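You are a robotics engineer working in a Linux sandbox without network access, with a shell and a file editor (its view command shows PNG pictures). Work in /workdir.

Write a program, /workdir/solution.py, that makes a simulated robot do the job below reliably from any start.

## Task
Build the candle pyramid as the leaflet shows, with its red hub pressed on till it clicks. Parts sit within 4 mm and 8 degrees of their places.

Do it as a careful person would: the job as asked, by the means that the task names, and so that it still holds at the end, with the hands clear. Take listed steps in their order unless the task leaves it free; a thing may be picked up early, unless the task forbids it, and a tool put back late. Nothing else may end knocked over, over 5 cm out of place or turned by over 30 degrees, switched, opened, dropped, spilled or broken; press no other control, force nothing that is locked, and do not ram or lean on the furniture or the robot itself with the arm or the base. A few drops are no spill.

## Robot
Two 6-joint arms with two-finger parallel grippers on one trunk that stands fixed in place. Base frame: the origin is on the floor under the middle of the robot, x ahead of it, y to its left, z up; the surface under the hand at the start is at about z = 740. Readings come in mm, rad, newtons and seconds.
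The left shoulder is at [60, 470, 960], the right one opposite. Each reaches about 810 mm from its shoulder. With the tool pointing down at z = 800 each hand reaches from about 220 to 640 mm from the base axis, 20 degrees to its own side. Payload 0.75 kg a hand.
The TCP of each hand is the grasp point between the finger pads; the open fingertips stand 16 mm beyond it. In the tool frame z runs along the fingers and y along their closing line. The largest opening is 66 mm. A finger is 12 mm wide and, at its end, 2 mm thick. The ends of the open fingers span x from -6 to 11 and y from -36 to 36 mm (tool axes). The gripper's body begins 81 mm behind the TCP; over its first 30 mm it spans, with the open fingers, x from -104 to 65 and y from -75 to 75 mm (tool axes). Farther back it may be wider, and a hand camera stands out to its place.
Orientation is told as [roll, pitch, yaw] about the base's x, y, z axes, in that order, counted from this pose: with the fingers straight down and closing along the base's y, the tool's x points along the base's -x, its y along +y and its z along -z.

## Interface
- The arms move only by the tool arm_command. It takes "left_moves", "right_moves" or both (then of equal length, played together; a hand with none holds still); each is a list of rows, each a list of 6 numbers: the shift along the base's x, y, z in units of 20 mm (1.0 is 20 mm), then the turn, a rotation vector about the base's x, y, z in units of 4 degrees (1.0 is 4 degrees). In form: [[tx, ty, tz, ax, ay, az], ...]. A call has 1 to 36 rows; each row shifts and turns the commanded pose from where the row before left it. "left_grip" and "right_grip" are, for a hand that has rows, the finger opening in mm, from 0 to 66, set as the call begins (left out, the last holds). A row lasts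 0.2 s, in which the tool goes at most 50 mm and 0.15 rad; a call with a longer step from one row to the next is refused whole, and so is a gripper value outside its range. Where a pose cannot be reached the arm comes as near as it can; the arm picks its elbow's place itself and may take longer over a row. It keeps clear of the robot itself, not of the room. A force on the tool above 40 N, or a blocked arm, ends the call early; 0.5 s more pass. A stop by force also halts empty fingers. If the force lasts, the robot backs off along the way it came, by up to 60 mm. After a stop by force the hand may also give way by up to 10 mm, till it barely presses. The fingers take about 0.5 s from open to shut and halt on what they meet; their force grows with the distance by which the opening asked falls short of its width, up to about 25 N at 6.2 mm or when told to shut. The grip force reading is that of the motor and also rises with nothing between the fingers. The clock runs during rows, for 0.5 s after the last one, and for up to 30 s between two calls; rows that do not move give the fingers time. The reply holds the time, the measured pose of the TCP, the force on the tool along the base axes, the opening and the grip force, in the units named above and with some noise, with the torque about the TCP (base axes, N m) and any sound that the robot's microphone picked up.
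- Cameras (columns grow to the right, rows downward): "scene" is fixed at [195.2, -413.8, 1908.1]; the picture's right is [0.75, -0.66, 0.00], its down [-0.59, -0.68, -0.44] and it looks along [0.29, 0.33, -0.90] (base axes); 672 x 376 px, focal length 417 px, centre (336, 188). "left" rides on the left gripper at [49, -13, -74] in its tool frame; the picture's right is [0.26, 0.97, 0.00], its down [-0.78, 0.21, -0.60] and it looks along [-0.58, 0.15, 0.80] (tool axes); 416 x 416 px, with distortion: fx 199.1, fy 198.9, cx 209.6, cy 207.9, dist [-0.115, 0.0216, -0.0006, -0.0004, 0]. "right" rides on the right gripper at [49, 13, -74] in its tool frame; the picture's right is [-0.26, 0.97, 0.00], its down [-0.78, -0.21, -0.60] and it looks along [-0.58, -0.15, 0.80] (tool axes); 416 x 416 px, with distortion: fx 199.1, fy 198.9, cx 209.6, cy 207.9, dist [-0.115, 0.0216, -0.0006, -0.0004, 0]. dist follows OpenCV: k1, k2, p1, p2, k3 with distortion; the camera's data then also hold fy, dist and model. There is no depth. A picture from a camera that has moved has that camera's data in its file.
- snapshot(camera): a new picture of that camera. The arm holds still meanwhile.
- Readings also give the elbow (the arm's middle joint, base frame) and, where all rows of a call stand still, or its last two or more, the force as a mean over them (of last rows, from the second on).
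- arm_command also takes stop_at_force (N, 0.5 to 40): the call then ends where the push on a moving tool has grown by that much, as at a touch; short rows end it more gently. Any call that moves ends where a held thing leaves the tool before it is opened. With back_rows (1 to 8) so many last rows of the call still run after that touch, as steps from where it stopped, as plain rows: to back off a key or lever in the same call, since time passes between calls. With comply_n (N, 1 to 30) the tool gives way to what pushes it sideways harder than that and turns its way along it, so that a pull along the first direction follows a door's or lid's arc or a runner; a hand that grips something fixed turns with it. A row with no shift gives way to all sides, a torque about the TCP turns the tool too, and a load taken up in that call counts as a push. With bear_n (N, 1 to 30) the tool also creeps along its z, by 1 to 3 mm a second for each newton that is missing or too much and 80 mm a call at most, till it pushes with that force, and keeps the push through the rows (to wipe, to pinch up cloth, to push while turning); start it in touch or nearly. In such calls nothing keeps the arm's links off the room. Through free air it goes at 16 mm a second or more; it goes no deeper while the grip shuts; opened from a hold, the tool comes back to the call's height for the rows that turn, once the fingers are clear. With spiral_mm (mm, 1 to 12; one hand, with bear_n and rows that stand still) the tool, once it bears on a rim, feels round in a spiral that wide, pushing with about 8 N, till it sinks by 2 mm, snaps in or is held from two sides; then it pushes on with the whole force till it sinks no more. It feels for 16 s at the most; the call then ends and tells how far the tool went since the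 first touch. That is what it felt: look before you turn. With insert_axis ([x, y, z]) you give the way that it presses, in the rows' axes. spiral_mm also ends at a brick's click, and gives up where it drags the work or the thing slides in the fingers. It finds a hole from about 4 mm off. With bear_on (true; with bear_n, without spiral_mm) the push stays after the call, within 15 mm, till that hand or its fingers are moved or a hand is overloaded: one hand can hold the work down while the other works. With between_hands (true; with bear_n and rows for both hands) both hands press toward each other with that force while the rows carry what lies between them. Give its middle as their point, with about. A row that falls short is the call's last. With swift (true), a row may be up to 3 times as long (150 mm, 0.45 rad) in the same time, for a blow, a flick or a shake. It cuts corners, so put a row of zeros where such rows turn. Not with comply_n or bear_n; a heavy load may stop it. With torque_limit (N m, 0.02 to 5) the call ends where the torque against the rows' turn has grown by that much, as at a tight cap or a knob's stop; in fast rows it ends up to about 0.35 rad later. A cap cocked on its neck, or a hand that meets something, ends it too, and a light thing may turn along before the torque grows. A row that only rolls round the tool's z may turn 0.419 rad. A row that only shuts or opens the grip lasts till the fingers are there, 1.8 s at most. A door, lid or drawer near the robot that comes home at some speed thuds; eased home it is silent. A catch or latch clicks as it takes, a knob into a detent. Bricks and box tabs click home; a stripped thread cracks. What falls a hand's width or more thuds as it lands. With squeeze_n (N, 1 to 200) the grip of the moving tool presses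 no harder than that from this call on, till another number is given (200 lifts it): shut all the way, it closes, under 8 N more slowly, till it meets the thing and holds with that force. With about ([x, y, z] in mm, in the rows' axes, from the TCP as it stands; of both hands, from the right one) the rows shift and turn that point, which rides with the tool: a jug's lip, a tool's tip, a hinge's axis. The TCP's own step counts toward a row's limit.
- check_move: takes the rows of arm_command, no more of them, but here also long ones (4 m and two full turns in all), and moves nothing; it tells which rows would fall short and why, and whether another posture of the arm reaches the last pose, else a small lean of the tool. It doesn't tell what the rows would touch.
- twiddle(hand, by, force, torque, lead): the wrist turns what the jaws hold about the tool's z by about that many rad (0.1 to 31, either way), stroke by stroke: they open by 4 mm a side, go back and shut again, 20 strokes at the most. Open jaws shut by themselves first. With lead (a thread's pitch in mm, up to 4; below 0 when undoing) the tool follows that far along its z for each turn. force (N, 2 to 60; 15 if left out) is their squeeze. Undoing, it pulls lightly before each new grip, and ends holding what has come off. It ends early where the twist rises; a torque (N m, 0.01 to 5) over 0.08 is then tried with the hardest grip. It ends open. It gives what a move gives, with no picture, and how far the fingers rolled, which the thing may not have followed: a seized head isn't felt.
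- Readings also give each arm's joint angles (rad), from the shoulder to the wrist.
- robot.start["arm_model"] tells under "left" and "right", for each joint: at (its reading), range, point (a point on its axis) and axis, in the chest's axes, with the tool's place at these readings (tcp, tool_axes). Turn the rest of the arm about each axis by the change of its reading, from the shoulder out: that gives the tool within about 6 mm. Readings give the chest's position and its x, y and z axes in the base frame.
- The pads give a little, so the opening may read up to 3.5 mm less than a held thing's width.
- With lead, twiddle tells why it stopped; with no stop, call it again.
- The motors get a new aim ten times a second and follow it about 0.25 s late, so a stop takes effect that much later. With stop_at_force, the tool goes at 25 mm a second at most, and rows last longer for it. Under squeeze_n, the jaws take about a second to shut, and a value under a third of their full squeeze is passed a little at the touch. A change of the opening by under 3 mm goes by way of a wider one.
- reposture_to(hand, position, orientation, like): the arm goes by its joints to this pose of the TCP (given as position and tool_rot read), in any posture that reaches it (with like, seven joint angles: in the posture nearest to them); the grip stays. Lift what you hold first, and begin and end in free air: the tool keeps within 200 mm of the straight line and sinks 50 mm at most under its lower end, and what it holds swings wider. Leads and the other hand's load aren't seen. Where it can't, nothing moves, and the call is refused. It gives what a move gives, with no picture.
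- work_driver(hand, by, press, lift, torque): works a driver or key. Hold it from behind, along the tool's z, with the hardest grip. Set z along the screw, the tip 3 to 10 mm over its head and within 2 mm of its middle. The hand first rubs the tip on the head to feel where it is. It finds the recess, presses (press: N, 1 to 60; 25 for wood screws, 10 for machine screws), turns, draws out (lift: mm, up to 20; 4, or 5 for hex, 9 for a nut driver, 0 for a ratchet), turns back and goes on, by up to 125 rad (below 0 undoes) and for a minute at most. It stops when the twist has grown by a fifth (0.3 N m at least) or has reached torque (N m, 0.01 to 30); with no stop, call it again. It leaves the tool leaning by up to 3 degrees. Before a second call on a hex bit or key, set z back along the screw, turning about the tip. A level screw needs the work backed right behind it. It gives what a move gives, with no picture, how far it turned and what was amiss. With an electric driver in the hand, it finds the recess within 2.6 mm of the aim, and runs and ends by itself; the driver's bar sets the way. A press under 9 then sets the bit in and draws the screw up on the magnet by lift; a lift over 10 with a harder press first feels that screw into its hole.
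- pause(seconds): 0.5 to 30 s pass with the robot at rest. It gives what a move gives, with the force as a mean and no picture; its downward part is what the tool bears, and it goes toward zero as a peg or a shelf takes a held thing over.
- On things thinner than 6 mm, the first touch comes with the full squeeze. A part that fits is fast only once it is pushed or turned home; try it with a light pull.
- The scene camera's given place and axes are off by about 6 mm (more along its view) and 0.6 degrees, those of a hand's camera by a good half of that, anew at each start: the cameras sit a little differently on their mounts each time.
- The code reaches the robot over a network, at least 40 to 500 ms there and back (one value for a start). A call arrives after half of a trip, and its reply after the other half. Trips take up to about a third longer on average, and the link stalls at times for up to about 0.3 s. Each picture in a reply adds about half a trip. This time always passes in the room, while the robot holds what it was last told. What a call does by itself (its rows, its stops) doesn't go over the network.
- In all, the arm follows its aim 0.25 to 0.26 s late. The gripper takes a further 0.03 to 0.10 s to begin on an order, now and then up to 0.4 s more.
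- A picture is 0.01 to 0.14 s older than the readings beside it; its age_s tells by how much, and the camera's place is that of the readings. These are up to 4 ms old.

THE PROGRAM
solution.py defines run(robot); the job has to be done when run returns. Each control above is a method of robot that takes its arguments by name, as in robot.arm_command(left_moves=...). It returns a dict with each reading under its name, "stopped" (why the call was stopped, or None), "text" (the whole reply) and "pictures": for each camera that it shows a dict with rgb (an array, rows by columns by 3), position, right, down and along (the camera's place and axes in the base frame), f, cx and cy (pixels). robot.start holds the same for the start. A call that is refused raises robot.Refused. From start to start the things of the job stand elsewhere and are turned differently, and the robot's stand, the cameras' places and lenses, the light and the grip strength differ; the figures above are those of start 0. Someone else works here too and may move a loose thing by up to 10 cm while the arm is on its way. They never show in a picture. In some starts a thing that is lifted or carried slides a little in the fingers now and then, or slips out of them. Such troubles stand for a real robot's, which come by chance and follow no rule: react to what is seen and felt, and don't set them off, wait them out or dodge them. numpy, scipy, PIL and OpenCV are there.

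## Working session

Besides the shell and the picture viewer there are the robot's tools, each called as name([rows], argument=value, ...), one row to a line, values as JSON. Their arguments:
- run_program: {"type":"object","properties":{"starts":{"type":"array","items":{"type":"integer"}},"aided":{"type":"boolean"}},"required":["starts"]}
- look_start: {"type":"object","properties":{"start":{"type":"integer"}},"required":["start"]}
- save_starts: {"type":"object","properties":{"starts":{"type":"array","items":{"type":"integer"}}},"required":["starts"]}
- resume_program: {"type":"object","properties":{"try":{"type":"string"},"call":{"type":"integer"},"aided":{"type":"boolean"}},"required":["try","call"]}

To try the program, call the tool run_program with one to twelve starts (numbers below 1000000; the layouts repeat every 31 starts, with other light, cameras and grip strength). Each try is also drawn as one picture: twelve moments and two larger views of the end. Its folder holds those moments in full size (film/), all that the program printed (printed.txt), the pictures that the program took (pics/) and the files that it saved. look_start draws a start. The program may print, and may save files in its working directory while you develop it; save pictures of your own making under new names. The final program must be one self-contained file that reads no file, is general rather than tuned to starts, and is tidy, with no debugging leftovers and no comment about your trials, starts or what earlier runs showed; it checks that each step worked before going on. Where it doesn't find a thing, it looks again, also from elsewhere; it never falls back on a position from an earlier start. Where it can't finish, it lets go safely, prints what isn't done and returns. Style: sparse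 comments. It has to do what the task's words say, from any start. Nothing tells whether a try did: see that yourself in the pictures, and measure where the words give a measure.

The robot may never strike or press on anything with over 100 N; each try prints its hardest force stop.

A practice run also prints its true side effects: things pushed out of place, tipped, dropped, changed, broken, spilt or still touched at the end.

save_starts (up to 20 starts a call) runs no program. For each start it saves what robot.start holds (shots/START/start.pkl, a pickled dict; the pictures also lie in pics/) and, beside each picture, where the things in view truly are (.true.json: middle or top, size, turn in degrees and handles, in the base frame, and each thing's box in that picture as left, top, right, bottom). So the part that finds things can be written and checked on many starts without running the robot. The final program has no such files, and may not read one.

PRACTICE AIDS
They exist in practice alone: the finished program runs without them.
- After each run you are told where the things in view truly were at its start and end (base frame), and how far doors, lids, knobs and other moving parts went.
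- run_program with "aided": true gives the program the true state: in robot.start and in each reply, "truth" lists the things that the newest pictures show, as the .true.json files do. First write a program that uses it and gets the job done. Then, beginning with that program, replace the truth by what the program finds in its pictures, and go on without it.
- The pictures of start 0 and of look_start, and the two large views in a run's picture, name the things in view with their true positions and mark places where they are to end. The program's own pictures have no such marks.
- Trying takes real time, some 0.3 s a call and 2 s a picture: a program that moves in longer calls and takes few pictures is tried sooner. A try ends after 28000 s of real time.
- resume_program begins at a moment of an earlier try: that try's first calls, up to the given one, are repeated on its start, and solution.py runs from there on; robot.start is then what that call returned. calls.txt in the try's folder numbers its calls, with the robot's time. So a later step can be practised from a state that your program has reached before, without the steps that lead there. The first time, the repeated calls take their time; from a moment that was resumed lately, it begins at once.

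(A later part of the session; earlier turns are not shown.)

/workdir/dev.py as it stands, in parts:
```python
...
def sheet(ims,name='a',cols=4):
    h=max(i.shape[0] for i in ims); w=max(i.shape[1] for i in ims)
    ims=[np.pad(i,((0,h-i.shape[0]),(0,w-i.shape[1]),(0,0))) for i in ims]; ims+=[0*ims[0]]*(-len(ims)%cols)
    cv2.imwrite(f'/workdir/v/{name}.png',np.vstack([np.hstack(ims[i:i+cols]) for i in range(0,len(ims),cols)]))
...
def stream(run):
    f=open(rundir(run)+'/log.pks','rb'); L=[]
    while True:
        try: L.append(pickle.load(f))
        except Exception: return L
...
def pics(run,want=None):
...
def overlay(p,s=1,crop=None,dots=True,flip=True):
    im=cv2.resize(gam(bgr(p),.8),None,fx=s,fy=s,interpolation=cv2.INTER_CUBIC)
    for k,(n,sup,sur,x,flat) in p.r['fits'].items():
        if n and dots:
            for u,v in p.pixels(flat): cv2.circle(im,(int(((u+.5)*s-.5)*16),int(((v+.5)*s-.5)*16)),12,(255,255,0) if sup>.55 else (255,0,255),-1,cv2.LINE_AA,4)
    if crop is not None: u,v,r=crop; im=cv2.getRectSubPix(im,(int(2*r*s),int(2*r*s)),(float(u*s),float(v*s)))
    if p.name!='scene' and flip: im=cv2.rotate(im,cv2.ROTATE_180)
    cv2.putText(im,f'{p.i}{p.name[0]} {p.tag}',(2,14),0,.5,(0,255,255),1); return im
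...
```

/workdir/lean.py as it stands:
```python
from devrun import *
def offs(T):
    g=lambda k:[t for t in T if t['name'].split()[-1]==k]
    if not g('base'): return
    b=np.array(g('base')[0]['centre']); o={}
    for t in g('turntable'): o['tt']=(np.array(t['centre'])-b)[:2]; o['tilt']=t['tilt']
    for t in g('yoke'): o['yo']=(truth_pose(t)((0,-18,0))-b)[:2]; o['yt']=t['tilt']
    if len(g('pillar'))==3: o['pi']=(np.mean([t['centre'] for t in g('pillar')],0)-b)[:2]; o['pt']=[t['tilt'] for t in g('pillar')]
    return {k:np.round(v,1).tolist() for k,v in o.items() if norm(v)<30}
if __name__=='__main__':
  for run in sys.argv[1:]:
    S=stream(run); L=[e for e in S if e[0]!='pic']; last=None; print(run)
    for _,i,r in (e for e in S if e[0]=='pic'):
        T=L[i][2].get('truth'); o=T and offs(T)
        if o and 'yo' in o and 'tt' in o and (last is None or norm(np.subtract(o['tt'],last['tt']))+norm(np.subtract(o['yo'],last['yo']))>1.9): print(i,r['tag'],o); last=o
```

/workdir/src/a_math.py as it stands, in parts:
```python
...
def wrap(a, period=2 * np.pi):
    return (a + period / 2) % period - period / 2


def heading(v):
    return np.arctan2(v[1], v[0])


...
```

```bash
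cd /workdir && cat t40.py; python - <<'E'
from devrun import *
L=[e for e in stream('029_start195') if e[0]!='pic']
T=L[0][2]['truth']
for t in T: print({k:v for k,v in t.items() if k not in('box',)})
E
```

```text
from fake import *
ims=[]
for n in sys.argv[1:]:
    M=world(n); ims.append(plan([(b.shape,b.pose) for b in M.bodies if b.shape],n))
sheet(ims,cols=2)
{'name': 'pyramid base', 'centre': [316.0, -6.0, 760.0], 'size': [200.0, 200.0, 40.0], 'yaw': -178.0, 'tilt': 0, 'foot_top_z': [740.0, 780.0]}
{'name': 'turntable', 'centre': [421.0, -478.0, 835.0], 'size': [104.0, 104.0, 208.0], 'yaw': -39.0, 'tilt': 25, 'foot_top_z': [710.0, 960.0]}
{'name': 'little fir tree', 'centre': [510.0, 138.0, 772.0], 'size': [28.0, 28.0, 64.0], 'yaw': 107.0, 'tilt': 0, 'foot_top_z': [740.0, 804.0]}
{'name': 'pyramid candle', 'centre': [220.0, 397.0, 782.0], 'size': [14.0, 14.0, 75.0], 'yaw': -83.0, 'tilt': 0, 'foot_top_z': [745.0, 820.0]}
{'name': 'little fir tree', 'centre': [340.0, 389.0, 772.0], 'size': [28.0, 28.0, 64.0], 'yaw': 154.0, 'tilt': 0, 'foot_top_z': [740.0, 804.0]}
{'name': 'pyramid candle', 'centre': [225.0, 352.0, 782.0], 'size': [14.0, 14.0, 75.0], 'yaw': -83.0, 'tilt': 0, 'foot_top_z': [745.0, 820.0]}
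{'name': 'little fir tree', 'centre': [345.0, 157.0, 772.0], 'size': [28.0, 28.0, 64.0], 'yaw': -43.0, 'tilt': 0, 'foot_top_z': [740.0, 804.0]}
{'name': 'pyramid candle', 'centre': [230.0, 307.0, 782.0], 'size': [14.0, 14.0, 75.0], 'yaw': -83.0, 'tilt': 0, 'foot_top_z': [745.0, 820.0]}
{'name': 'turned pillar', 'centre': [449.0, -180.0, 841.0], 'size': [16.0, 16.0, 174.0], 'yaw': -91.0, 'tilt': 0, 'foot_top_z': [754.0, 928.0]}
{'name': 'turned pillar', 'centre': [448.0, -225.0, 841.0], 'size': [16.0, 16.0, 174.0], 'yaw': -91.0, 'tilt': 0, 'foot_top_z': [754.0, 928.0]}
{'name': 'turned pillar', 'centre': [447.0, -270.0, 841.0], 'size': [16.0, 16.0, 174.0], 'yaw': -91.0, 'tilt': 0, 'foot_top_z': [754.0, 928.0]}
{'name': 'three-armed yoke', 'centre': [321.0, -224.0, 745.0], 'size': [145.0, 128.0, 10.0], 'yaw': -93.0, 'tilt': 0, 'foot_top_z': [740.0, 750.0]}
{'name': 'pyramid vane', 'centre': [560.0, 430.0, 747.0], 'size': [116.0, 36.0, 35.0], 'yaw': -4.0, 'tilt': 36, 'foot_top_z': [713.0, 781.0]}
{'name': 'pyramid vane', 'centre': [567.0, 242.0, 747.0], 'size': [116.0, 36.0, 35.0], 'yaw': 69.0, 'tilt': 36, 'foot_top_z': [713.0, 781.0]}
{'name': 'pyramid vane', 'centre': [458.0, 315.0, 765.0], 'size': [116.0, 36.0, 35.0], 'yaw': 0.0, 'tilt': 2, 'foot_top_z': [746.0, 784.0]}
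{'name': 'pyramid vane', 'centre': [500.0, -34.0, 747.0], 'size': [116.0, 36.0, 35.0], 'yaw': 86.0, 'tilt': 36, 'foot_top_z': [713.0, 781.0]}
```

```bash
cd /workdir && cat > t47.py <<'E'
from devrun import *
for run,a,b in (('029_start195',686,694),('029_start204',560,568),('029_start188',548,556)):
    L=[e for e in stream(run) if e[0]!='pic']
    for i in range(a,b+1):
        c,k,r=L[i]
        if c=='snapshot': print(i,'snap'); continue
        h='left' if 'left_moves' in k else 'right'
        print(i,h,len(k[h+'_moves']),k.get(h+'_grip'),k.get('squeeze_n'),np.array(r[h+'_position']),np.array(r[h+'_tool_rot'])/DEG,'F',r[h+'_wrist_force'],r[h+'_wrist_torque'],r[h+'_width'])
E
python t47.py; grep -n 'lifted' runs/029_start195/out.txt | tail -2;  grep -n 'lifted' runs/029_start204/out.txt | tail -1; grep -n 'lifted 8' runs/029_start188/out.txt | head -1
```

```text
686 left 2 None None [427.8 317.9 794.8] [-4.13 31.68 -7.22] F [-8.9, 2.8, 2.1] [-0.03, 0.09, 0.01] 18.9
687 left 2 None None [427.3 318.  793.8] [-3.9  32.03 -7.1 ] F [0.1, 0.6, 2.5] [-0.05, -0.1, -0.01] 18.9
688 left 2 None None [425.7 318.4 794.2] [-4.01 32.43 -7.22] F [1.3, 0.3, -2.6] [0.07, -0.12, 0.04] 18.9
689 snap
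690 left 2 None None [420.4 317.4 781.2] [-3.78 31.74 -7.22] F [-1.3, 1.4, 2.5] [-0.02, -0.01, 0.08] 18.9
691 left 2 None None [418.6 317.5 782. ] [-3.61 32.2  -7.39] F [2.7, 0.3, -3.3] [-0.14, -0.12, 0.04] 18.9
692 left 2 None None [421.  317.4 781.6] [-3.61 31.63 -7.28] F [-7.7, 2.2, 1.9] [-0.07, 0.09, 0.03] 18.9
693 left 2 None None [420.  318.  782.4] [-3.61 32.03 -7.28] F [3.2, -0.6, -3.6] [-0.09, -0.09, -0.01] 18.9
694 left 2 None None [421.4 317.4 781.6] [-3.61 31.4  -7.22] F [-5.2, 1.4, 1.7] [-0.08, 0.11, -0.01] 18.9
560 left 2 None None [369.9 368.  777.9] [-1.72 28.3  -6.7 ] F [1.3, 0.1, 2.7] [0.12, 0.12, 0.04] 18.9
561 left 2 None None [369.2 367.5 778. ] [-1.72 28.13 -6.82] F [7.4, -1.1, -4.7] [0.1, 0.09, 0.01] 18.9
562 left 2 None None [369.6 367.2 779.4] [-1.78 27.9  -6.88] F [6.7, -3.5, -4.5] [0.02, 0.07, 0.14] 18.9
563 left 2 None None [370.2 367.7 779.4] [-1.78 27.79 -6.88] F [-5.7, 2.0, 1.8] [-0.01, -0.03, 0.01] 18.9
564 left 2 None None [368.1 368.4 777.4] [-1.66 28.19 -6.82] F [1.6, -1.3, 2.2] [0.01, 0.12, 0.01] 18.9
565 left 2 None None [371.3 368.  779.4] [-1.78 28.02 -6.82] F [0.2, -0.7, -3.6] [-0.04, 0.05, -0.01] 18.9
566 left 2 None None [370.3 368.7 778.4] [-1.78 28.02 -6.7 ] F [0.2, -0.7, 1.6] [-0.04, -0.11, 0.02] 18.9
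567 snap
568 left 1 0.0 6 [369.5 368.9 778.1] [-1.78 28.13 -6.59] F [1.9, -1.8, 3.1] [0.05, 0.06, -0.02] 8.2
548 left 1 0.0 200 [425.3 124.3 784. ] [ -7.1  -43.2    6.59] F [2.7, -4.7, 0.1] [0.12, 0.0, 0.02] 8.0
549 left 9 None None [424.  124.5 821.6] [ -7.39 -42.91   6.59] F [3.6, -4.2, -5.8] [-0.1, 0.02, -0.02] 8.0
550 snap
551 right 16 None None [ 327.9 -501.5 1086.5] [ -0.11 -11.8    0.69] F [5.7, -0.2, 2.8] [-0.03, -0.03, 0.04] 66.0
552 left 29 None None [ 412.3  -58.8 1035.8] [ -5.5  -45.38 -85.83] F [-7.5, 8.7, -2.3] [0.12, 0.06, -0.05] 7.9
553 right 36 66 None [ 364.5 -225.7 1123.9] [  61.02   65.03 -128.23] F [0.5, 0.1, 1.9] [0.07, 0.04, -0.16] 66.0
554 right 12 66 None [331.7 -85.9 993.4] [ 72.48  34.72 -88.98] F [0.7, 1.1, 2.9] [0.11, 0.05, -0.14] 66.0
555 snap
556 snap
165:630 lifted 8.0 [-0.96 -0.22  0.92  0.61 -1.16 -0.61]
179:708 lifted 7.7 [ 0.19  0.3   0.24 -1.51  1.35  0.39]
188:571 lifted 8.7 [ 0.3   0.24 -0.56 -2.08  1.    0.11]
179:550 lifted 8.0 [-0.2   0.17 -0.01 -0.55 -0.21  0.23]
```

```bash
cd /workdir && sed -i "s/('029_start195',686,694),('029_start204',560,568),('029_start188',548,556)/('029_start195',702,708),('029_start204',567,571)/" t47.py && python t47.py && python - <<'E'
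from devrun import *
ims=[overlay(p,1.1,dots=False) for run,I in (('029_start195',(702,703,704,708)),('029_start204',(567,571))) for p in pics(run,lambda i,r:i in I)]
sheet(ims,cols=4)
E
```

```text
702 left 2 None None [420.6 317.9 781.8] [-3.21 31.23 -6.88] F [-0.4, -0.5, -3.7] [-0.12, 0.14, -0.07] 18.9
703 left 2 None None [420.9 318.3 782. ] [-3.09 31.17 -6.88] F [-3.0, -0.1, 0.2] [-0.02, 0.02, 0.03] 18.9
704 left 2 None None [419.2 317.6 782.9] [-3.04 31.63 -7.1 ] F [-1.6, 0.8, 3.6] [-0.08, -0.09, 0.03] 18.9
705 left 1 0.0 6 [418.9 317.2 782.8] [-3.04 31.74 -6.99] F [0.2, 0.6, 2.2] [0.01, 0.02, -0.06] 8.9
706 left 1 0.0 200 [418.8 317.1 782.7] [-3.04 31.74 -6.99] F [-1.0, 1.5, 2.0] [-0.01, 0.01, -0.05] 8.9
707 left 9 None None [416.6 317.8 818.6] [-4.41 32.89 -9.97] F [-0.7, 0.2, -8.1] [0.12, -0.14, 0.05] 7.7
708 snap
567 snap
568 left 1 0.0 6 [369.5 368.9 778.1] [-1.78 28.13 -6.59] F [1.9, -1.8, 3.1] [0.05, 0.06, -0.02] 8.2
569 left 1 0.0 200 [369.5 368.9 778.1] [-1.78 28.13 -6.59] F [2.9, -1.2, 3.5] [0.07, 0.01, -0.04] 8.2
570 left 10 None None [368.1 369.8 816.5] [-1.6  27.62 -6.3 ] F [5.8, -2.3, -8.6] [0.07, -0.16, -0.07] 8.7
571 snap
```

View /workdir/v/a.png

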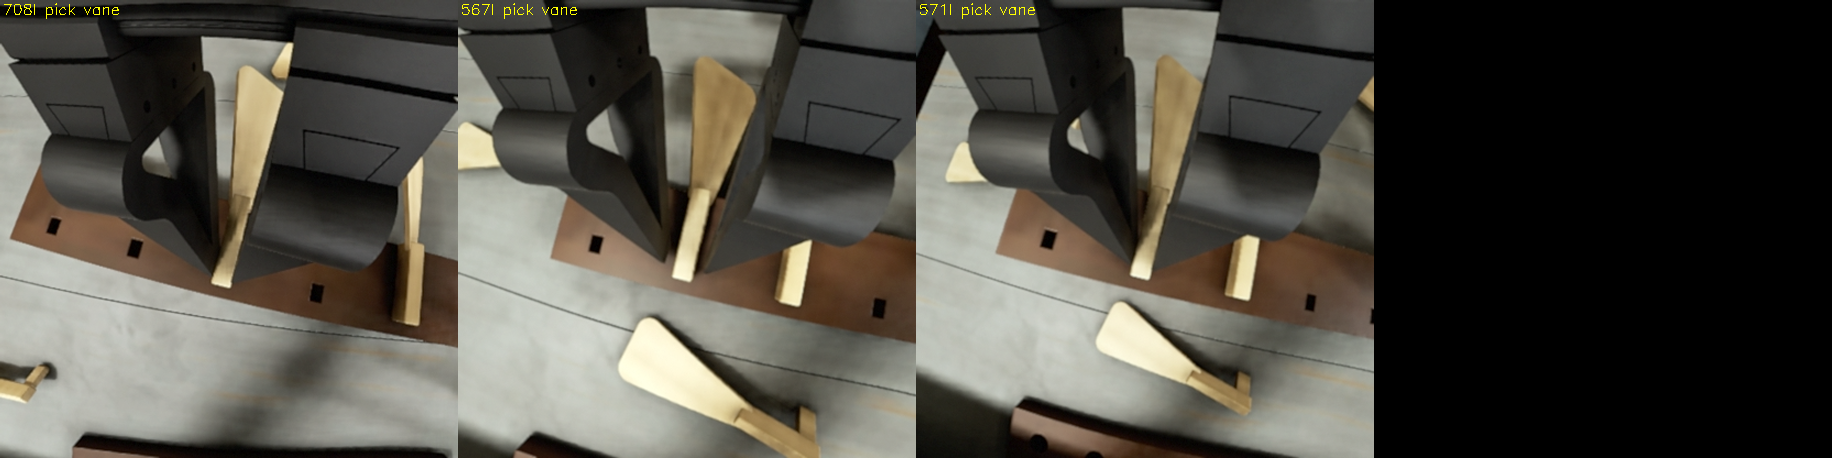

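```bash
cd /workdir && cat > t48.py <<'E'
from devrun import *
for run in sys.argv[1:]:
    S=stream(run); L=[e for e in S if e[0]!='pic']; last=None; s=run+': '
    for _,i,r in (e for e in S if e[0]=='pic'):
        T=L[i][2].get('truth') or []
        t=[t for t in T if t['name'].split()[-1]=='turntable']
        if t and r['bodies'][4][4]=='base':
            y=t[0]['yaw']; e=heading(r['bodies'][4][2][1][:,0])/DEG
            if last is None or abs(wrap(y-last,360))>3: s+='%d %s %+d(err %d) | '%(i,r['tag'][:6],wrap(y-(last or y),360),wrap(e-y,120)); last=y
    print(s)
E
python t48.py 029_start1{88,94,97} 029_start200
```

```text
029_start188: 69 done t +0(err 30) | 148 turn -46(err 29) | 569 set va -6(err 29) | 687 turn -55(err 28) | 738 turn -64(err 28) | 750 turn -48(err -30) | 788 turn +44(err -30) | 887 turn +70(err -29) | 
029_start194: 110 done t +0(err 29) | 661 turn +37(err 30) | 710 turn +5(err -9) | 721 turn +9(err 32) | 810 set va -11(err -30) | 841 turn +4(err 33) | 886 turn -69(err 33) | 899 turn -65(err 30) | 910 turn +38(err 33) | 1052 turn -65(err 26) | 1084 turn +59(err -31) | 1132 turn +46(err -32) | 1168 turn -6(err -32) | 1186 turn +31(err -30) | 1201 turn +7(err -31) | 1224 turn -49(err -32) | 1247 turn +45(err -32) | 
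029_start197: 66 done t +0(err 30) | 141 turn +46(err 30) | 153 turn +19(err 30) | 526 turn +10(err 34) | 597 turn +44(err 33) | 672 turn +44(err 33) | 879 turn +52(err 34) | 891 turn +44(err 34) | 903 turn +40(err -22) | 914 turn -56(err 33) | 925 turn +8(err 34) | 931 turn +11(err 36) | 944 pick v +39(err 17) | 
029_start200: 61 done t +0(err 30) | 582 turn -63(err 26) | 593 turn +67(err 28) | 668 turn -65(err 29) | 679 turn -36(err 28) | 706 turn -51(err 27) | 719 turn -58(err 26) | 730 turn +63(err 27) | 742 turn +24(err 26) | 753 turn +18(err 27) | 791 turn -63(err 24) | 803 turn -22(err 21) | 
```

```bash
cd /workdir && python lean.py 029_start1{86,88,89} 029_start204 | cut -c1-170; python - <<'E'
from devrun import *
L=[e for e in stream('029_start195') if e[0]!='pic']
m=L[0][2]['arm_model']['left']
print([j['range'] for j in m['joints']] if 'joints' in m else m)
E
ls runs/029_start186; tail -30 runs/029_start186/printed.txt | cut -c1-300
```

```text
029_start186
352 set yoke {'tt': [0.0, 0.0], 'tilt': 0, 'yo': [2.0, -2.6], 'yt': 1, 'pi': [0.0, 0.3], 'pt': [0, 0, 0]}
367 set yoke {'tt': [0.0, 0.0], 'tilt': 0, 'yo': [0.3, -0.4], 'yt': 1, 'pi': [0.0, 0.3], 'pt': [0, 0, 0]}
383 set yoke {'tt': [0.0, 0.0], 'tilt': 0, 'yo': [2.3, -0.4], 'yt': 0, 'pi': [0.3, 0.7], 'pt': [1, 0, 0]}
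437 pick candle {'tt': [0.0, 0.0], 'tilt': 0, 'yo': [0.0, -0.6], 'yt': 0, 'pi': [0.0, 0.3], 'pt': [0, 0, 0]}
561 set hub {'tt': [-1.0, 0.0], 'tilt': 0, 'yo': [1.0, -0.6], 'yt': 0, 'pi': [0.0, 0.3], 'pt': [0, 0, 0]}
596 set vane {'tt': [0.0, 0.0], 'tilt': 0, 'yo': [0.0, -0.6], 'yt': 0, 'pi': [0.0, 0.3], 'pt': [0, 0, 0]}
612 set vane {'tt': [0.0, 1.0], 'tilt': 0, 'yo': [1.0, -0.6], 'yt': 0, 'pi': [0.0, 0.3], 'pt': [0, 0, 0]}
647 set vane {'tt': [0.0, -1.0], 'tilt': 1, 'yo': [1.0, -1.6], 'yt': 0, 'pi': [0.0, 0.3], 'pt': [0, 0, 0]}
652 done vane {'tt': [-1.0, 0.0], 'tilt': 0, 'yo': [0.0, -0.6], 'yt': 0, 'pi': [0.0, 0.3], 'pt': [0, 0, 0]}
686 set vane {'tt': [0.0, 0.0], 'tilt': 0, 'yo': [1.0, -0.6], 'yt': 0, 'pi': [0.0, 0.3], 'pt': [0, 0, 0]}
689 set vane {'tt': [0.0, -1.0], 'tilt': 1, 'yo': [1.0, -1.6], 'yt': 0, 'pi': [0.0, 0.0], 'pt': [0, 0, 0]}
694 done vane {'tt': [-1.0, 0.0], 'tilt': 0, 'yo': [0.0, -0.6], 'yt': 0, 'pi': [0.0, 0.3], 'pt': [0, 0, 0]}
718 turn {'tt': [-1.0, -5.0], 'tilt': 3, 'yo': [-1.0, -7.6], 'yt': 0, 'pi': [-1.0, -3.3], 'pt': [3, 2, 3]}
756 done vane {'tt': [-1.0, -4.0], 'tilt': 3, 'yo': [-1.0, -6.6], 'yt': 0, 'pi': [-1.0, -2.7], 'pt': [2, 2, 2]}
780 turn {'tt': [0.0, 1.0], 'tilt': 0, 'yo': [0.0, -0.6], 'yt': 0, 'pi': [0.0, 0.0], 'pt': [0, 0, 0]}
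874 turn {'tt': [5.0, 1.0], 'tilt': 3, 'yo': [7.0, 0.4], 'yt': 0, 'pi': [3.0, 0.7], 'pt': [2, 3, 3]}
918 set vane {'tt': [5.0, 0.0], 'tilt': 3, 'yo': [8.0, -1.6], 'yt': 0, 'pi': [4.0, -0.3], 'pt': [3, 3, 3]}
929 set vane {'tt': [4.0, 0.0], 'tilt': 3, 'yo': [6.0, -0.6], 'yt': 0, 'pi': [3.0, 0.0], 'pt': [2, 2, 2]}
933 set vane {'tt': [4.0, 1.0], 'tilt': 3, 'yo': [7.0, -0.6], 'yt': 0, 'pi': [3.0, 0.7], 'pt': [2, 2, 2]}
937 done vane {'tt': [5.0, 1.0], 'tilt': 3, 'yo': [7.0, 0.4], 'yt': 0, 'pi': [3.0, 0.7], 'pt': [2, 2, 2]}
029_start188
324 set yoke {'tt': [0.0, 0.0], 'tilt': 0, 'yo': [-3.4, 4.0], 'yt': 1, 'pi': [0.0, 0.3], 'pt': [0, 0, 0]}
328 set yoke {'tt': [0.0, 0.0], 'tilt': 0, 'yo': [-0.1, 2.0], 'yt': 0, 'pi': [0.0, 0.3], 'pt': [0, 0, 0]}
346 set yoke {'tt': [0.0, 0.0], 'tilt': 0, 'yo': [-0.1, -0.0], 'yt': 0, 'pi': [0.0, 0.0], 'pt': [0, 0, 0]}
348 set yoke {'tt': [0.0, 0.0], 'tilt': 0, 'yo': [0.9, 2.0], 'yt': 0, 'pi': [0.3, 0.7], 'pt': [1, 0, 0]}
532 set hub {'tt': [0.0, 1.0], 'tilt': 0, 'yo': [-0.1, 1.0], 'yt': 0, 'pi': [-0.3, 0.7], 'pt': [0, 0, 0]}
565 set vane {'tt': [2.0, -1.0], 'tilt': 2, 'yo': [2.9, -1.0], 'yt': 0, 'pi': [1.0, -0.3], 'pt': [1, 1, 1]}
569 set vane {'tt': [3.0, -1.0], 'tilt': 2, 'yo': [3.9, -0.0], 'yt': 0, 'pi': [1.3, -0.3], 'pt': [1, 1, 1]}
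574 done vane {'tt': [0.0, -4.0], 'tilt': 2, 'yo': [0.9, -4.0], 'yt': 0, 'pi': [0.3, -2.3], 'pt': [2, 2, 2]}
608 set vane {'tt': [0.0, -3.0], 'tilt': 2, 'yo': [-0.1, -3.0], 'yt': 0, 'pi': [0.3, -1.3], 'pt': [1, 1, 2]}
618 set vane {'tt': [1.0, -2.0], 'tilt': 2, 'yo': [0.9, -1.0], 'yt': 0, 'pi': [0.3, -0.7], 'pt': [1, 1, 1]}
621 set vane {'tt': [0.0, 0.0], 'tilt': 1, 'yo': [-0.1, 1.0], 'yt': 0, 'pi': [-0.3, 0.3], 'pt': [0, 0, 0]}
628 set vane {'tt': [1.0, 0.0], 'tilt': 1, 'yo': [0.9, 1.0], 'yt': 0, 'pi': [0.3, 0.0], 'pt': [0, 0, 0]}
631 set vane {'tt': [1.0, -1.0], 'tilt': 1, 'yo': [0.9, -0.0], 'yt': 0, 'pi': [0.3, -0.3], 'pt': [0, 0, 0]}
636 done vane {'tt': [-1.0, 0.0], 'tilt': 0, 'yo': [-0.1, 1.0], 'yt': 0, 'pi': [-0.3, 0.3], 'pt': [0, 0, 0]}
717 set vane {'tt': [1.0, 0.0], 'tilt': 1, 'yo': [0.9, 1.0], 'yt': 0, 'pi': [0.0, 0.3], 'pt': [1, 0, 1]}
722 done vane {'tt': [-1.0, 3.0], 'tilt': 1, 'yo': [-2.1, 4.0], 'yt': 0, 'pi': [-1.3, 1.7], 'pt': [1, 1, 1]}
738 turn {'tt': [3.0, -1.0], 'tilt': 2, 'yo': [4.9, -0.0], 'yt': 0, 'pi': [2.0, -0.7], 'pt': [2, 2, 2]}
750 turn {'tt': [4.0, 2.0], 'tilt': 3, 'yo': [6.9, 3.0], 'yt': 0, 'pi': [2.7, 1.0], 'pt': [3, 2, 2]}
769 set vane {'tt': [5.0, 0.0], 'tilt': 3, 'yo': [6.9, -0.0], 'yt': 0, 'pi': [3.7, 0.0], 'pt': [3, 3, 3]}
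778 turn {'tt': [4.0, 0.0], 'tilt': 3, 'yo': [5.9, 1.0], 'yt': 0, 'pi': [2.7, 0.3], 'pt': [2, 2, 2]}
788 turn {'tt': [-2.0, 4.0], 'tilt': 3, 'yo': [-3.4, 7.0], 'yt': 0, 'pi': [-1.7, 3.0], 'pt': [2, 2, 3]}
796 set vane {'tt': [0.0, 4.0], 'tilt': 2, 'yo': [-0.1, 6.0], 'yt': 0, 'pi': [-0.3, 3.0], 'pt': [2, 2, 2]}
803 set vane {'tt': [1.0, 4.0], 'tilt': 3, 'yo': [1.9, 7.0], 'yt': 0, 'pi': [0.7, 3.0], 'pt': [2, 2, 2]}
806 set vane {'tt': [1.0, 5.0], 'tilt': 3, 'yo': [0.9, 7.0], 'yt': 0, 'pi': [0.7, 3.3], 'pt': [2, 2, 2]}
815 set vane {'tt': [0.0, 5.0], 'tilt': 3, 'yo': [0.9, 8.0], 'yt': 0, 'pi': [-0.3, 4.0], 'pt': [2, 2, 3]}
818 set vane {'tt': [1.0, 5.0], 'tilt': 3, 'yo': [1.9, 8.0], 'yt': 0, 'pi': [0.7, 3.3], 'pt': [2, 2, 2]}
821 set vane {'tt': [2.0, 4.0], 'tilt': 3, 'yo': [2.9, 6.0], 'yt': 0, 'pi': [1.3, 2.7], 'pt': [2, 2, 2]}
827 down vane {'tt': [1.0, 5.0], 'tilt': 3, 'yo': [1.9, 8.0], 'yt': 0, 'pi': [0.7, 3.7], 'pt': [2, 2, 2]}
887 turn {'tt': [-6.0, 1.0], 'tilt': 3, 'yo': [-8.4, 2.0], 'yt': 0, 'pi': [-4.3, 1.0], 'pt': [2, 3, 3]}
895 set vane {'tt': [-5.0, 1.0], 'tilt': 3, 'yo': [-7.4, 3.0], 'yt': 0, 'pi': [-4.0, 1.0], 'pt': [2, 3, 3]}
902 set vane {'tt': [-6.0, 1.0], 'tilt': 3, 'yo': [-7.4, 2.0], 'yt': 0, 'pi': [-4.3, 0.7], 'pt': [2, 3, 3]}
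915 set vane {'tt': [-4.0, 2.0], 'tilt': 3, 'yo': [-6.1, 4.0], 'yt': 0, 'pi': [-3.3, 1.7], 'pt': [2, 2, 2]}
936 set vane {'tt': [-3.0, 2.0], 'tilt': 2, 'yo': [-4.1, 4.0], 'yt': 0, 'pi': [-2.3, 1.7], 'pt': [1, 1, 1]}
939 set vane {'tt': [-2.0, 1.0], 'tilt': 1, 'yo': [-2.1, 2.0], 'yt': 0, 'pi': [-1.3, 1.0], 'pt': [0, 1, 1]}
944 done vane {'tt': [-5.0, 2.0], 'tilt': 3, 'yo': [-6.1, 3.0], 'yt': 0, 'pi': [-3.3, 1.0], 'pt': [2, 2, 2]}
029_start189
385 set yoke {'tt': [1.0, 0.0], 'tilt': 0, 'yo': [0.0, 1.6], 'yt': 1, 'pi': [0.7, 0.3], 'pt': [0, 0, 0]}
390 set yoke {'tt': [1.0, 0.0], 'tilt': 0, 'yo': [2.0, 0.6], 'yt': 0, 'pi': [0.7, 0.3], 'pt': [0, 0, 0]}
414 set yoke {'tt': [1.0, 1.0], 'tilt': 0, 'yo': [2.0, 2.6], 'yt': 0, 'pi': [1.0, 1.0], 'pt': [1, 1, 0]}
419 done yoke {'tt': [1.0, 0.0], 'tilt': 0, 'yo': [1.0, 1.6], 'yt': 0, 'pi': [0.7, 0.3], 'pt': [0, 0, 0]}
694 set vane {'tt': [1.0, -1.0], 'tilt': 1, 'yo': [0.7, -0.3], 'yt': 0, 'pi': [0.7, -0.7], 'pt': [1, 1, 1]}
699 done vane {'tt': [0.0, 0.0], 'tilt': 0, 'yo': [1.0, 0.6], 'yt': 0, 'pi': [0.7, 0.7], 'pt': [0, 0, 0]}
769 turn {'tt': [-5.0, 0.0], 'tilt': 3, 'yo': [-6.0, 0.6], 'yt': 0, 'pi': [-3.0, -0.3], 'pt': [2, 2, 2]}
809 set vane {'tt': [-4.0, -1.0], 'tilt': 3, 'yo': [-5.0, -0.4], 'yt': 0, 'pi': [-3.0, -0.7], 'pt': [2, 2, 2]}
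812 set vane {'tt': [-3.0, -1.0], 'tilt': 2, 'yo': [-4.0, -0.4], 'yt': 0, 'pi': [-2.0, -0.7], 'pt': [1, 1, 1]}
817 done vane {'tt': [0.0, 0.0], 'tilt': 0, 'yo': [0.0, 0.6], 'yt': 0, 'pi': [0.0, -0.3], 'pt': [0, 0, 0]}
900 set vane {'tt': [0.0, -1.0], 'tilt': 1, 'yo': [0.0, -0.4], 'yt': 0, 'pi': [0.0, -0.7], 'pt': [0, 0, 0]}
903 set vane {'tt': [-1.0, -2.0], 'tilt': 1, 'yo': [-1.0, -0.4], 'yt': 0, 'pi': [-1.0, -0.7], 'pt': [0, 1, 1]}
908 done vane {'tt': [0.0, 0.0], 'tilt': 0, 'yo': [0.0, 0.6], 'yt': 0, 'pi': [0.0, -0.3], 'pt': [0, 0, 0]}
029_start204
299 set yoke {'tt': [4.0, 2.0], 'tilt': 3, 'yo': [-4.5, 3.9], 'yt': 1, 'pi': [0.0, -0.3], 'pt': [0, 0, 0]}
305 set yoke {'tt': [4.0, 2.0], 'tilt': 3, 'yo': [9.7, 5.7], 'yt': 0, 'pi': [0.0, -0.3], 'pt': [0, 0, 0]}
315 set yoke {'tt': [0.0, 0.0], 'tilt': 0, 'yo': [0.7, -0.3], 'yt': 0, 'pi': [0.0, -0.3], 'pt': [0, 0, 0]}
322 set yoke {'tt': [0.0, 1.0], 'tilt': 1, 'yo': [1.7, 2.7], 'yt': 1, 'pi': [0.3, 0.7], 'pt': [1, 1, 1]}
325 set yoke {'tt': [1.0, 1.0], 'tilt': 1, 'yo': [1.7, 3.7], 'yt': 0, 'pi': [0.7, 1.0], 'pt': [1, 1, 1]}
330 done yoke {'tt': [0.0, 0.0], 'tilt': 0, 'yo': [0.7, 0.7], 'yt': 0, 'pi': [0.0, 0.0], 'pt': [0, 0, 0]}
575 set vane {'tt': [3.0, -2.0], 'tilt': 2, 'yo': [4.7, -2.3], 'yt': 0, 'pi': [2.3, -1.3], 'pt': [2, 2, 2]}
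583 set vane {'tt': [1.0, 0.0], 'tilt': 1, 'yo': [0.7, 0.7], 'yt': 0, 'pi': [0.3, -0.3], 'pt': [0, 0, 0]}
587 set vane {'tt': [-1.0, 2.0], 'tilt': 1, 'yo': [-1.3, 2.7], 'yt': 0, 'pi': [-0.7, 1.0], 'pt': [1, 1, 1]}
597 set vane {'tt': [-2.0, 3.0], 'tilt': 2, 'yo': [-2.3, 4.7], 'yt': 0, 'pi': [-1.3, 1.7], 'pt': [2, 2, 2]}
600 set vane {'tt': [-3.0, 4.0], 'tilt': 3, 'yo': [-3.3, 5.7], 'yt': 0, 'pi': [-1.7, 2.3], 'pt': [2, 2, 2]}
613 set vane {'tt': [-3.0, 5.0], 'tilt': 4, 'yo': [-4.0, 8.6], 'yt': 0, 'pi': [-2.7, 3.7], 'pt': [3, 3, 3]}
623 set vane {'tt': [-5.0, 5.0], 'tilt': 4, 'yo': [-7.3, 7.7], 'yt': 0, 'pi': [-3.7, 3.3], 'pt': [4, 4, 4]}
626 set vane {'tt': [-3.0, 3.0], 'tilt': 3, 'yo': [-3.3, 4.7], 'yt': 0, 'pi': [-2.0, 1.7], 'pt': [2, 2, 2]}
636 set vane {'tt': [-1.0, 4.0], 'tilt': 3, 'yo': [-1.3, 6.7], 'yt': 0, 'pi': [-0.7, 3.0], 'pt': [2, 2, 2]}
639 set vane {'tt': [-2.0, 6.0], 'tilt': 4, 'yo': [-2.3, 9.7], 'yt': 0, 'pi': [-1.0, 4.0], 'pt': [3, 4, 3]}
652 set vane {'tt': [-2.0, 7.0], 'tilt': 5, 'yo': [-2.5, 10.9], 'yt': 0, 'pi': [-1.0, 4.7], 'pt': [3, 4, 4]}
662 set vane {'tt': [-2.0, 6.0], 'tilt': 4, 'yo': [-2.5, 9.9], 'yt': 0, 'pi': [-1.7, 4.3], 'pt': [3, 4, 3]}
665 set vane {'tt': [0.0, -1.0], 'tilt': 0, 'yo': [-0.3, 0.7], 'yt': 0, 'pi': [-0.7, -0.3], 'pt': [0, 0, 0]}
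{'at': [0.37647, -0.01204, 0.0, 1.60221, 0.0014, 1.57429, 0.37525], 'range': [[-3.05433, 3.05433], [-1.81514, 1.22173], [0.0, 0.0], [0.03491, 3.10669], [-3.05433, 3.05433], [-1.8326, 2.19911], [-3.05433, 3.05433]], 'point': [[60.0, 470.0, -48.0], [60.0, 470.0, 0.0], [60.0, 470.0, 0.0], [112.0, 449.4, 300.7], [298.0, 375.9, 296.8], [390.9, 339.1, 294.9], [388.7, 339.9, 190.2]], 'axis': [[0.0, 0.0, -1.0], [0.3677, 0.9299, 0.0], [0.0, 0.0, 0.0], [0.3677, 0.9299, 0.0], [-0.9298, 0.3676, 0.0193], [0.3677, 0.93, -0.0014], [0.0217, -0.007, 0.9997]], 'slides': [False, False, False, False, False, False, False], 'tcp': [386.7, 340.6, 95.2], 'tool_axes': [[-0.9998, 0.0005, 0.0209], [0.0006, 1.0, 0.007], [-0.0209, 0.007, -0.9998]]}
calls.txt
ck_129.pkl
ck_166.pkl
ck_179.pkl
ck_214.pkl
ck_262.pkl
ck_299.pkl
ck_334.pkl
ck_35.pkl
ck_388.pkl
ck_423.pkl
ck_464.pkl
ck_496.pkl
ck_529.pkl
ck_570.pkl
ck_58.pkl
ck_618.pkl
ck_653.pkl
ck_695.pkl
ck_718.pkl
ck_757.pkl
ck_780.pkl
ck_836.pkl
ck_852.pkl
ck_862.pkl
ck_874.pkl
ck_938.pkl
ck_946.pkl
ck_99.pkl
film
film.png
log.pks
out.txt
pics
printed.txt
solution.py
```

```bash
cd /workdir && cat fake.py | head -120; python t40.py 10 11 29 8; grep -n 'pressing\|dragged' -B3 -A6 runs/029_start197/out.txt | sed 's/np\.[a-z0-9]*//g;s/  */ /g' | cut -c1-150 | head -40
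```

```text
"fake.py layouts...: the whole job with a perfect kinematic robot and no pictures"
from devrun import *
import types
class Fake:
    class Refused(Exception): pass
    def __init__(s,start): s.start=start; s.n=0; s.t=0; s.r=dict(start,stopped=None,text=''); s.truth=None
    def put(s,x): pass
    def arm_command(s,**k):
        s.n+=1; M=s.M
        for h in HANDS:
            if h+'_moves' in k:
                a=M.arms[h]; s.t+=.2*len(k[h+'_moves'])+.9; assert len(k[h+'_moves'])<=36
                q=a.aim-a.sag-a.way*a.friction if np.abs(k[h+'_moves']).any() else a.q
                s.r[h+'_joint angles']=np.insert(q,2,0)
                if h+'_grip' in k: s.r[h+'_width']=k[h+'_grip'] or PARTS[M.want_kind].thickness
        s.r['heard']='snap' if M.want_kind=='hub' and M.tag.startswith('set') and M.heard_ok() else None; s.r['time']=s.t
        return dict(s.r)
class Sim(Dev,Builder):
    want_kind=None; tag=''; pics=0
    def heard_ok(s): b=s.of_kind('hub')[0]; return s.rotor.pose.local(b.pose.p)[2]<196
    def pick(s,arm,body,grip): s.want_kind=body.kind; s.ops.append(arm.name[0].upper()+body.kind[:2]); super().pick(arm,body,grip)
    def turn_rotor(s,a): s.ops.append('T%d'%round(a/DEG)); s.want_kind='turntable'; super().turn_rotor(a)
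    def put_down(s,a,p): s.ops.append('down'); super().put_down(a,p)
    def look(s,*a): s.pics+=1; return types.SimpleNamespace(fits={})
    def discover(s,*a): pass
    def survey(s):
        for a in s.arms.values(): s.park(a)
        s.place_racks(); s.table=ConvexHull(np.vstack([b.pose(b.shape.corners)[:,:2] for b in s.bodies if b.sure])).equations
    def drag(s,arm,body,*a): z0={body:body.local.p[2]}; s.ops.append('DRAG'); s.want_kind='vane'; super().drag(arm,body,*a); body.local=Pose((*body.local.p[:2],z0[body]),body.local.R); body.trust=.8
    def search(s,*a): pass
    def checkpoint(s):
        d=dict(s.__dict__,n=0); d.pop('robot'); d.pop('survey',0); d['r']=s.robot.r; Pk(open(f'/tmp/fk_{s.lay}_{len(s.ops)}.pkl','wb')).dump(d)
    def report(s,*a): pass
    def route(s,arm,goal,*a):
        r=super().route(arm,goal,*a)
        if not r and V:
            print('NOWAY',s.tag,arm.name,'held' if arm.held else '',[f.name for f in traceback.extract_stack()[-5:-1]],arm.q,goal,s.clearance(arm,np.array([arm.q,goal])),arm.pose.p.round(),arm.pose_at(goal).p.round(),'other',s.other(arm).pose.p.round())
            d=dict(s.__dict__,n=0,goal=goal,armname=arm.name); d.pop('robot'); d.pop('survey',0); d['r']=s.robot.r; Pk(open(f'/tmp/nw_{s.lay}_{s.robot.n}.pkl','wb')).dump(d)
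        return r
    def hear(s): return ''
    def log(s,*a):
        if V: Dev.log(s,*a)
def world(n):
    S=pickle.load(open(f'/workdir/shots/{n}/start.pkl','rb')); rb=Fake(S); M=Sim(rb); rb.M=M; M.ops=[]; M.lay=n
    f=f'/workdir/shots/{n}/world.pkl'
    for b,(k,sh,x) in zip(M.bodies,pickle.load(open(f,'rb'))):
        if sh is not None: b.shape=SHAPES[sh]; b.local=Pose(*x); b.trust=.8
    return M
def again(n,k):
    M=object.__new__(Sim); M.__dict__.update(Un(open(f'/tmp/fk_{n}_{k}.pkl','rb')).load()); M.robot=Fake(M.r); M.robot.M=M; M.survey=lambda:0; return M
V=os.environ.get('V')
if __name__=='__main__':
    for n in sys.argv[1:]:
        M=again(*n.split(':')) if ':' in n else world(n); t=time.process_time(); b0=M.base.pose.p
        try: M.build(); M.finish()
        except Exception: traceback.print_exc()
        print(n,' '.join(M.ops),'| base moved %d calls %d pics %d t %d cpu %d'%(norm(M.base.pose.p-b0),M.robot.n,M.pics,M.robot.t,time.process_time()-t),flush=True)
306-vane: out of reach; trying again
307-== checkpoint 1029 t=1760 cpu 178
308-1029 vane []
309:1035 pressing [-8. 2.9 9.7] [ 3.54 -2.72 12.67]
310:1036 dragged [10.6 -5.7 -5.7] [-11.32 48.23 3.68]
311-1037 lost vane [632. 58. 755.]
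312-== checkpoint 1037 t=1783 cpu 180
313-1041 scene discover 0.0s [] unsure va-0.1
314-1043 right discover 0.9s [('vane', 13, 646, 6, 1.0)] unsure 
315-1043 vane []
316-vane: out of reach; trying again
```

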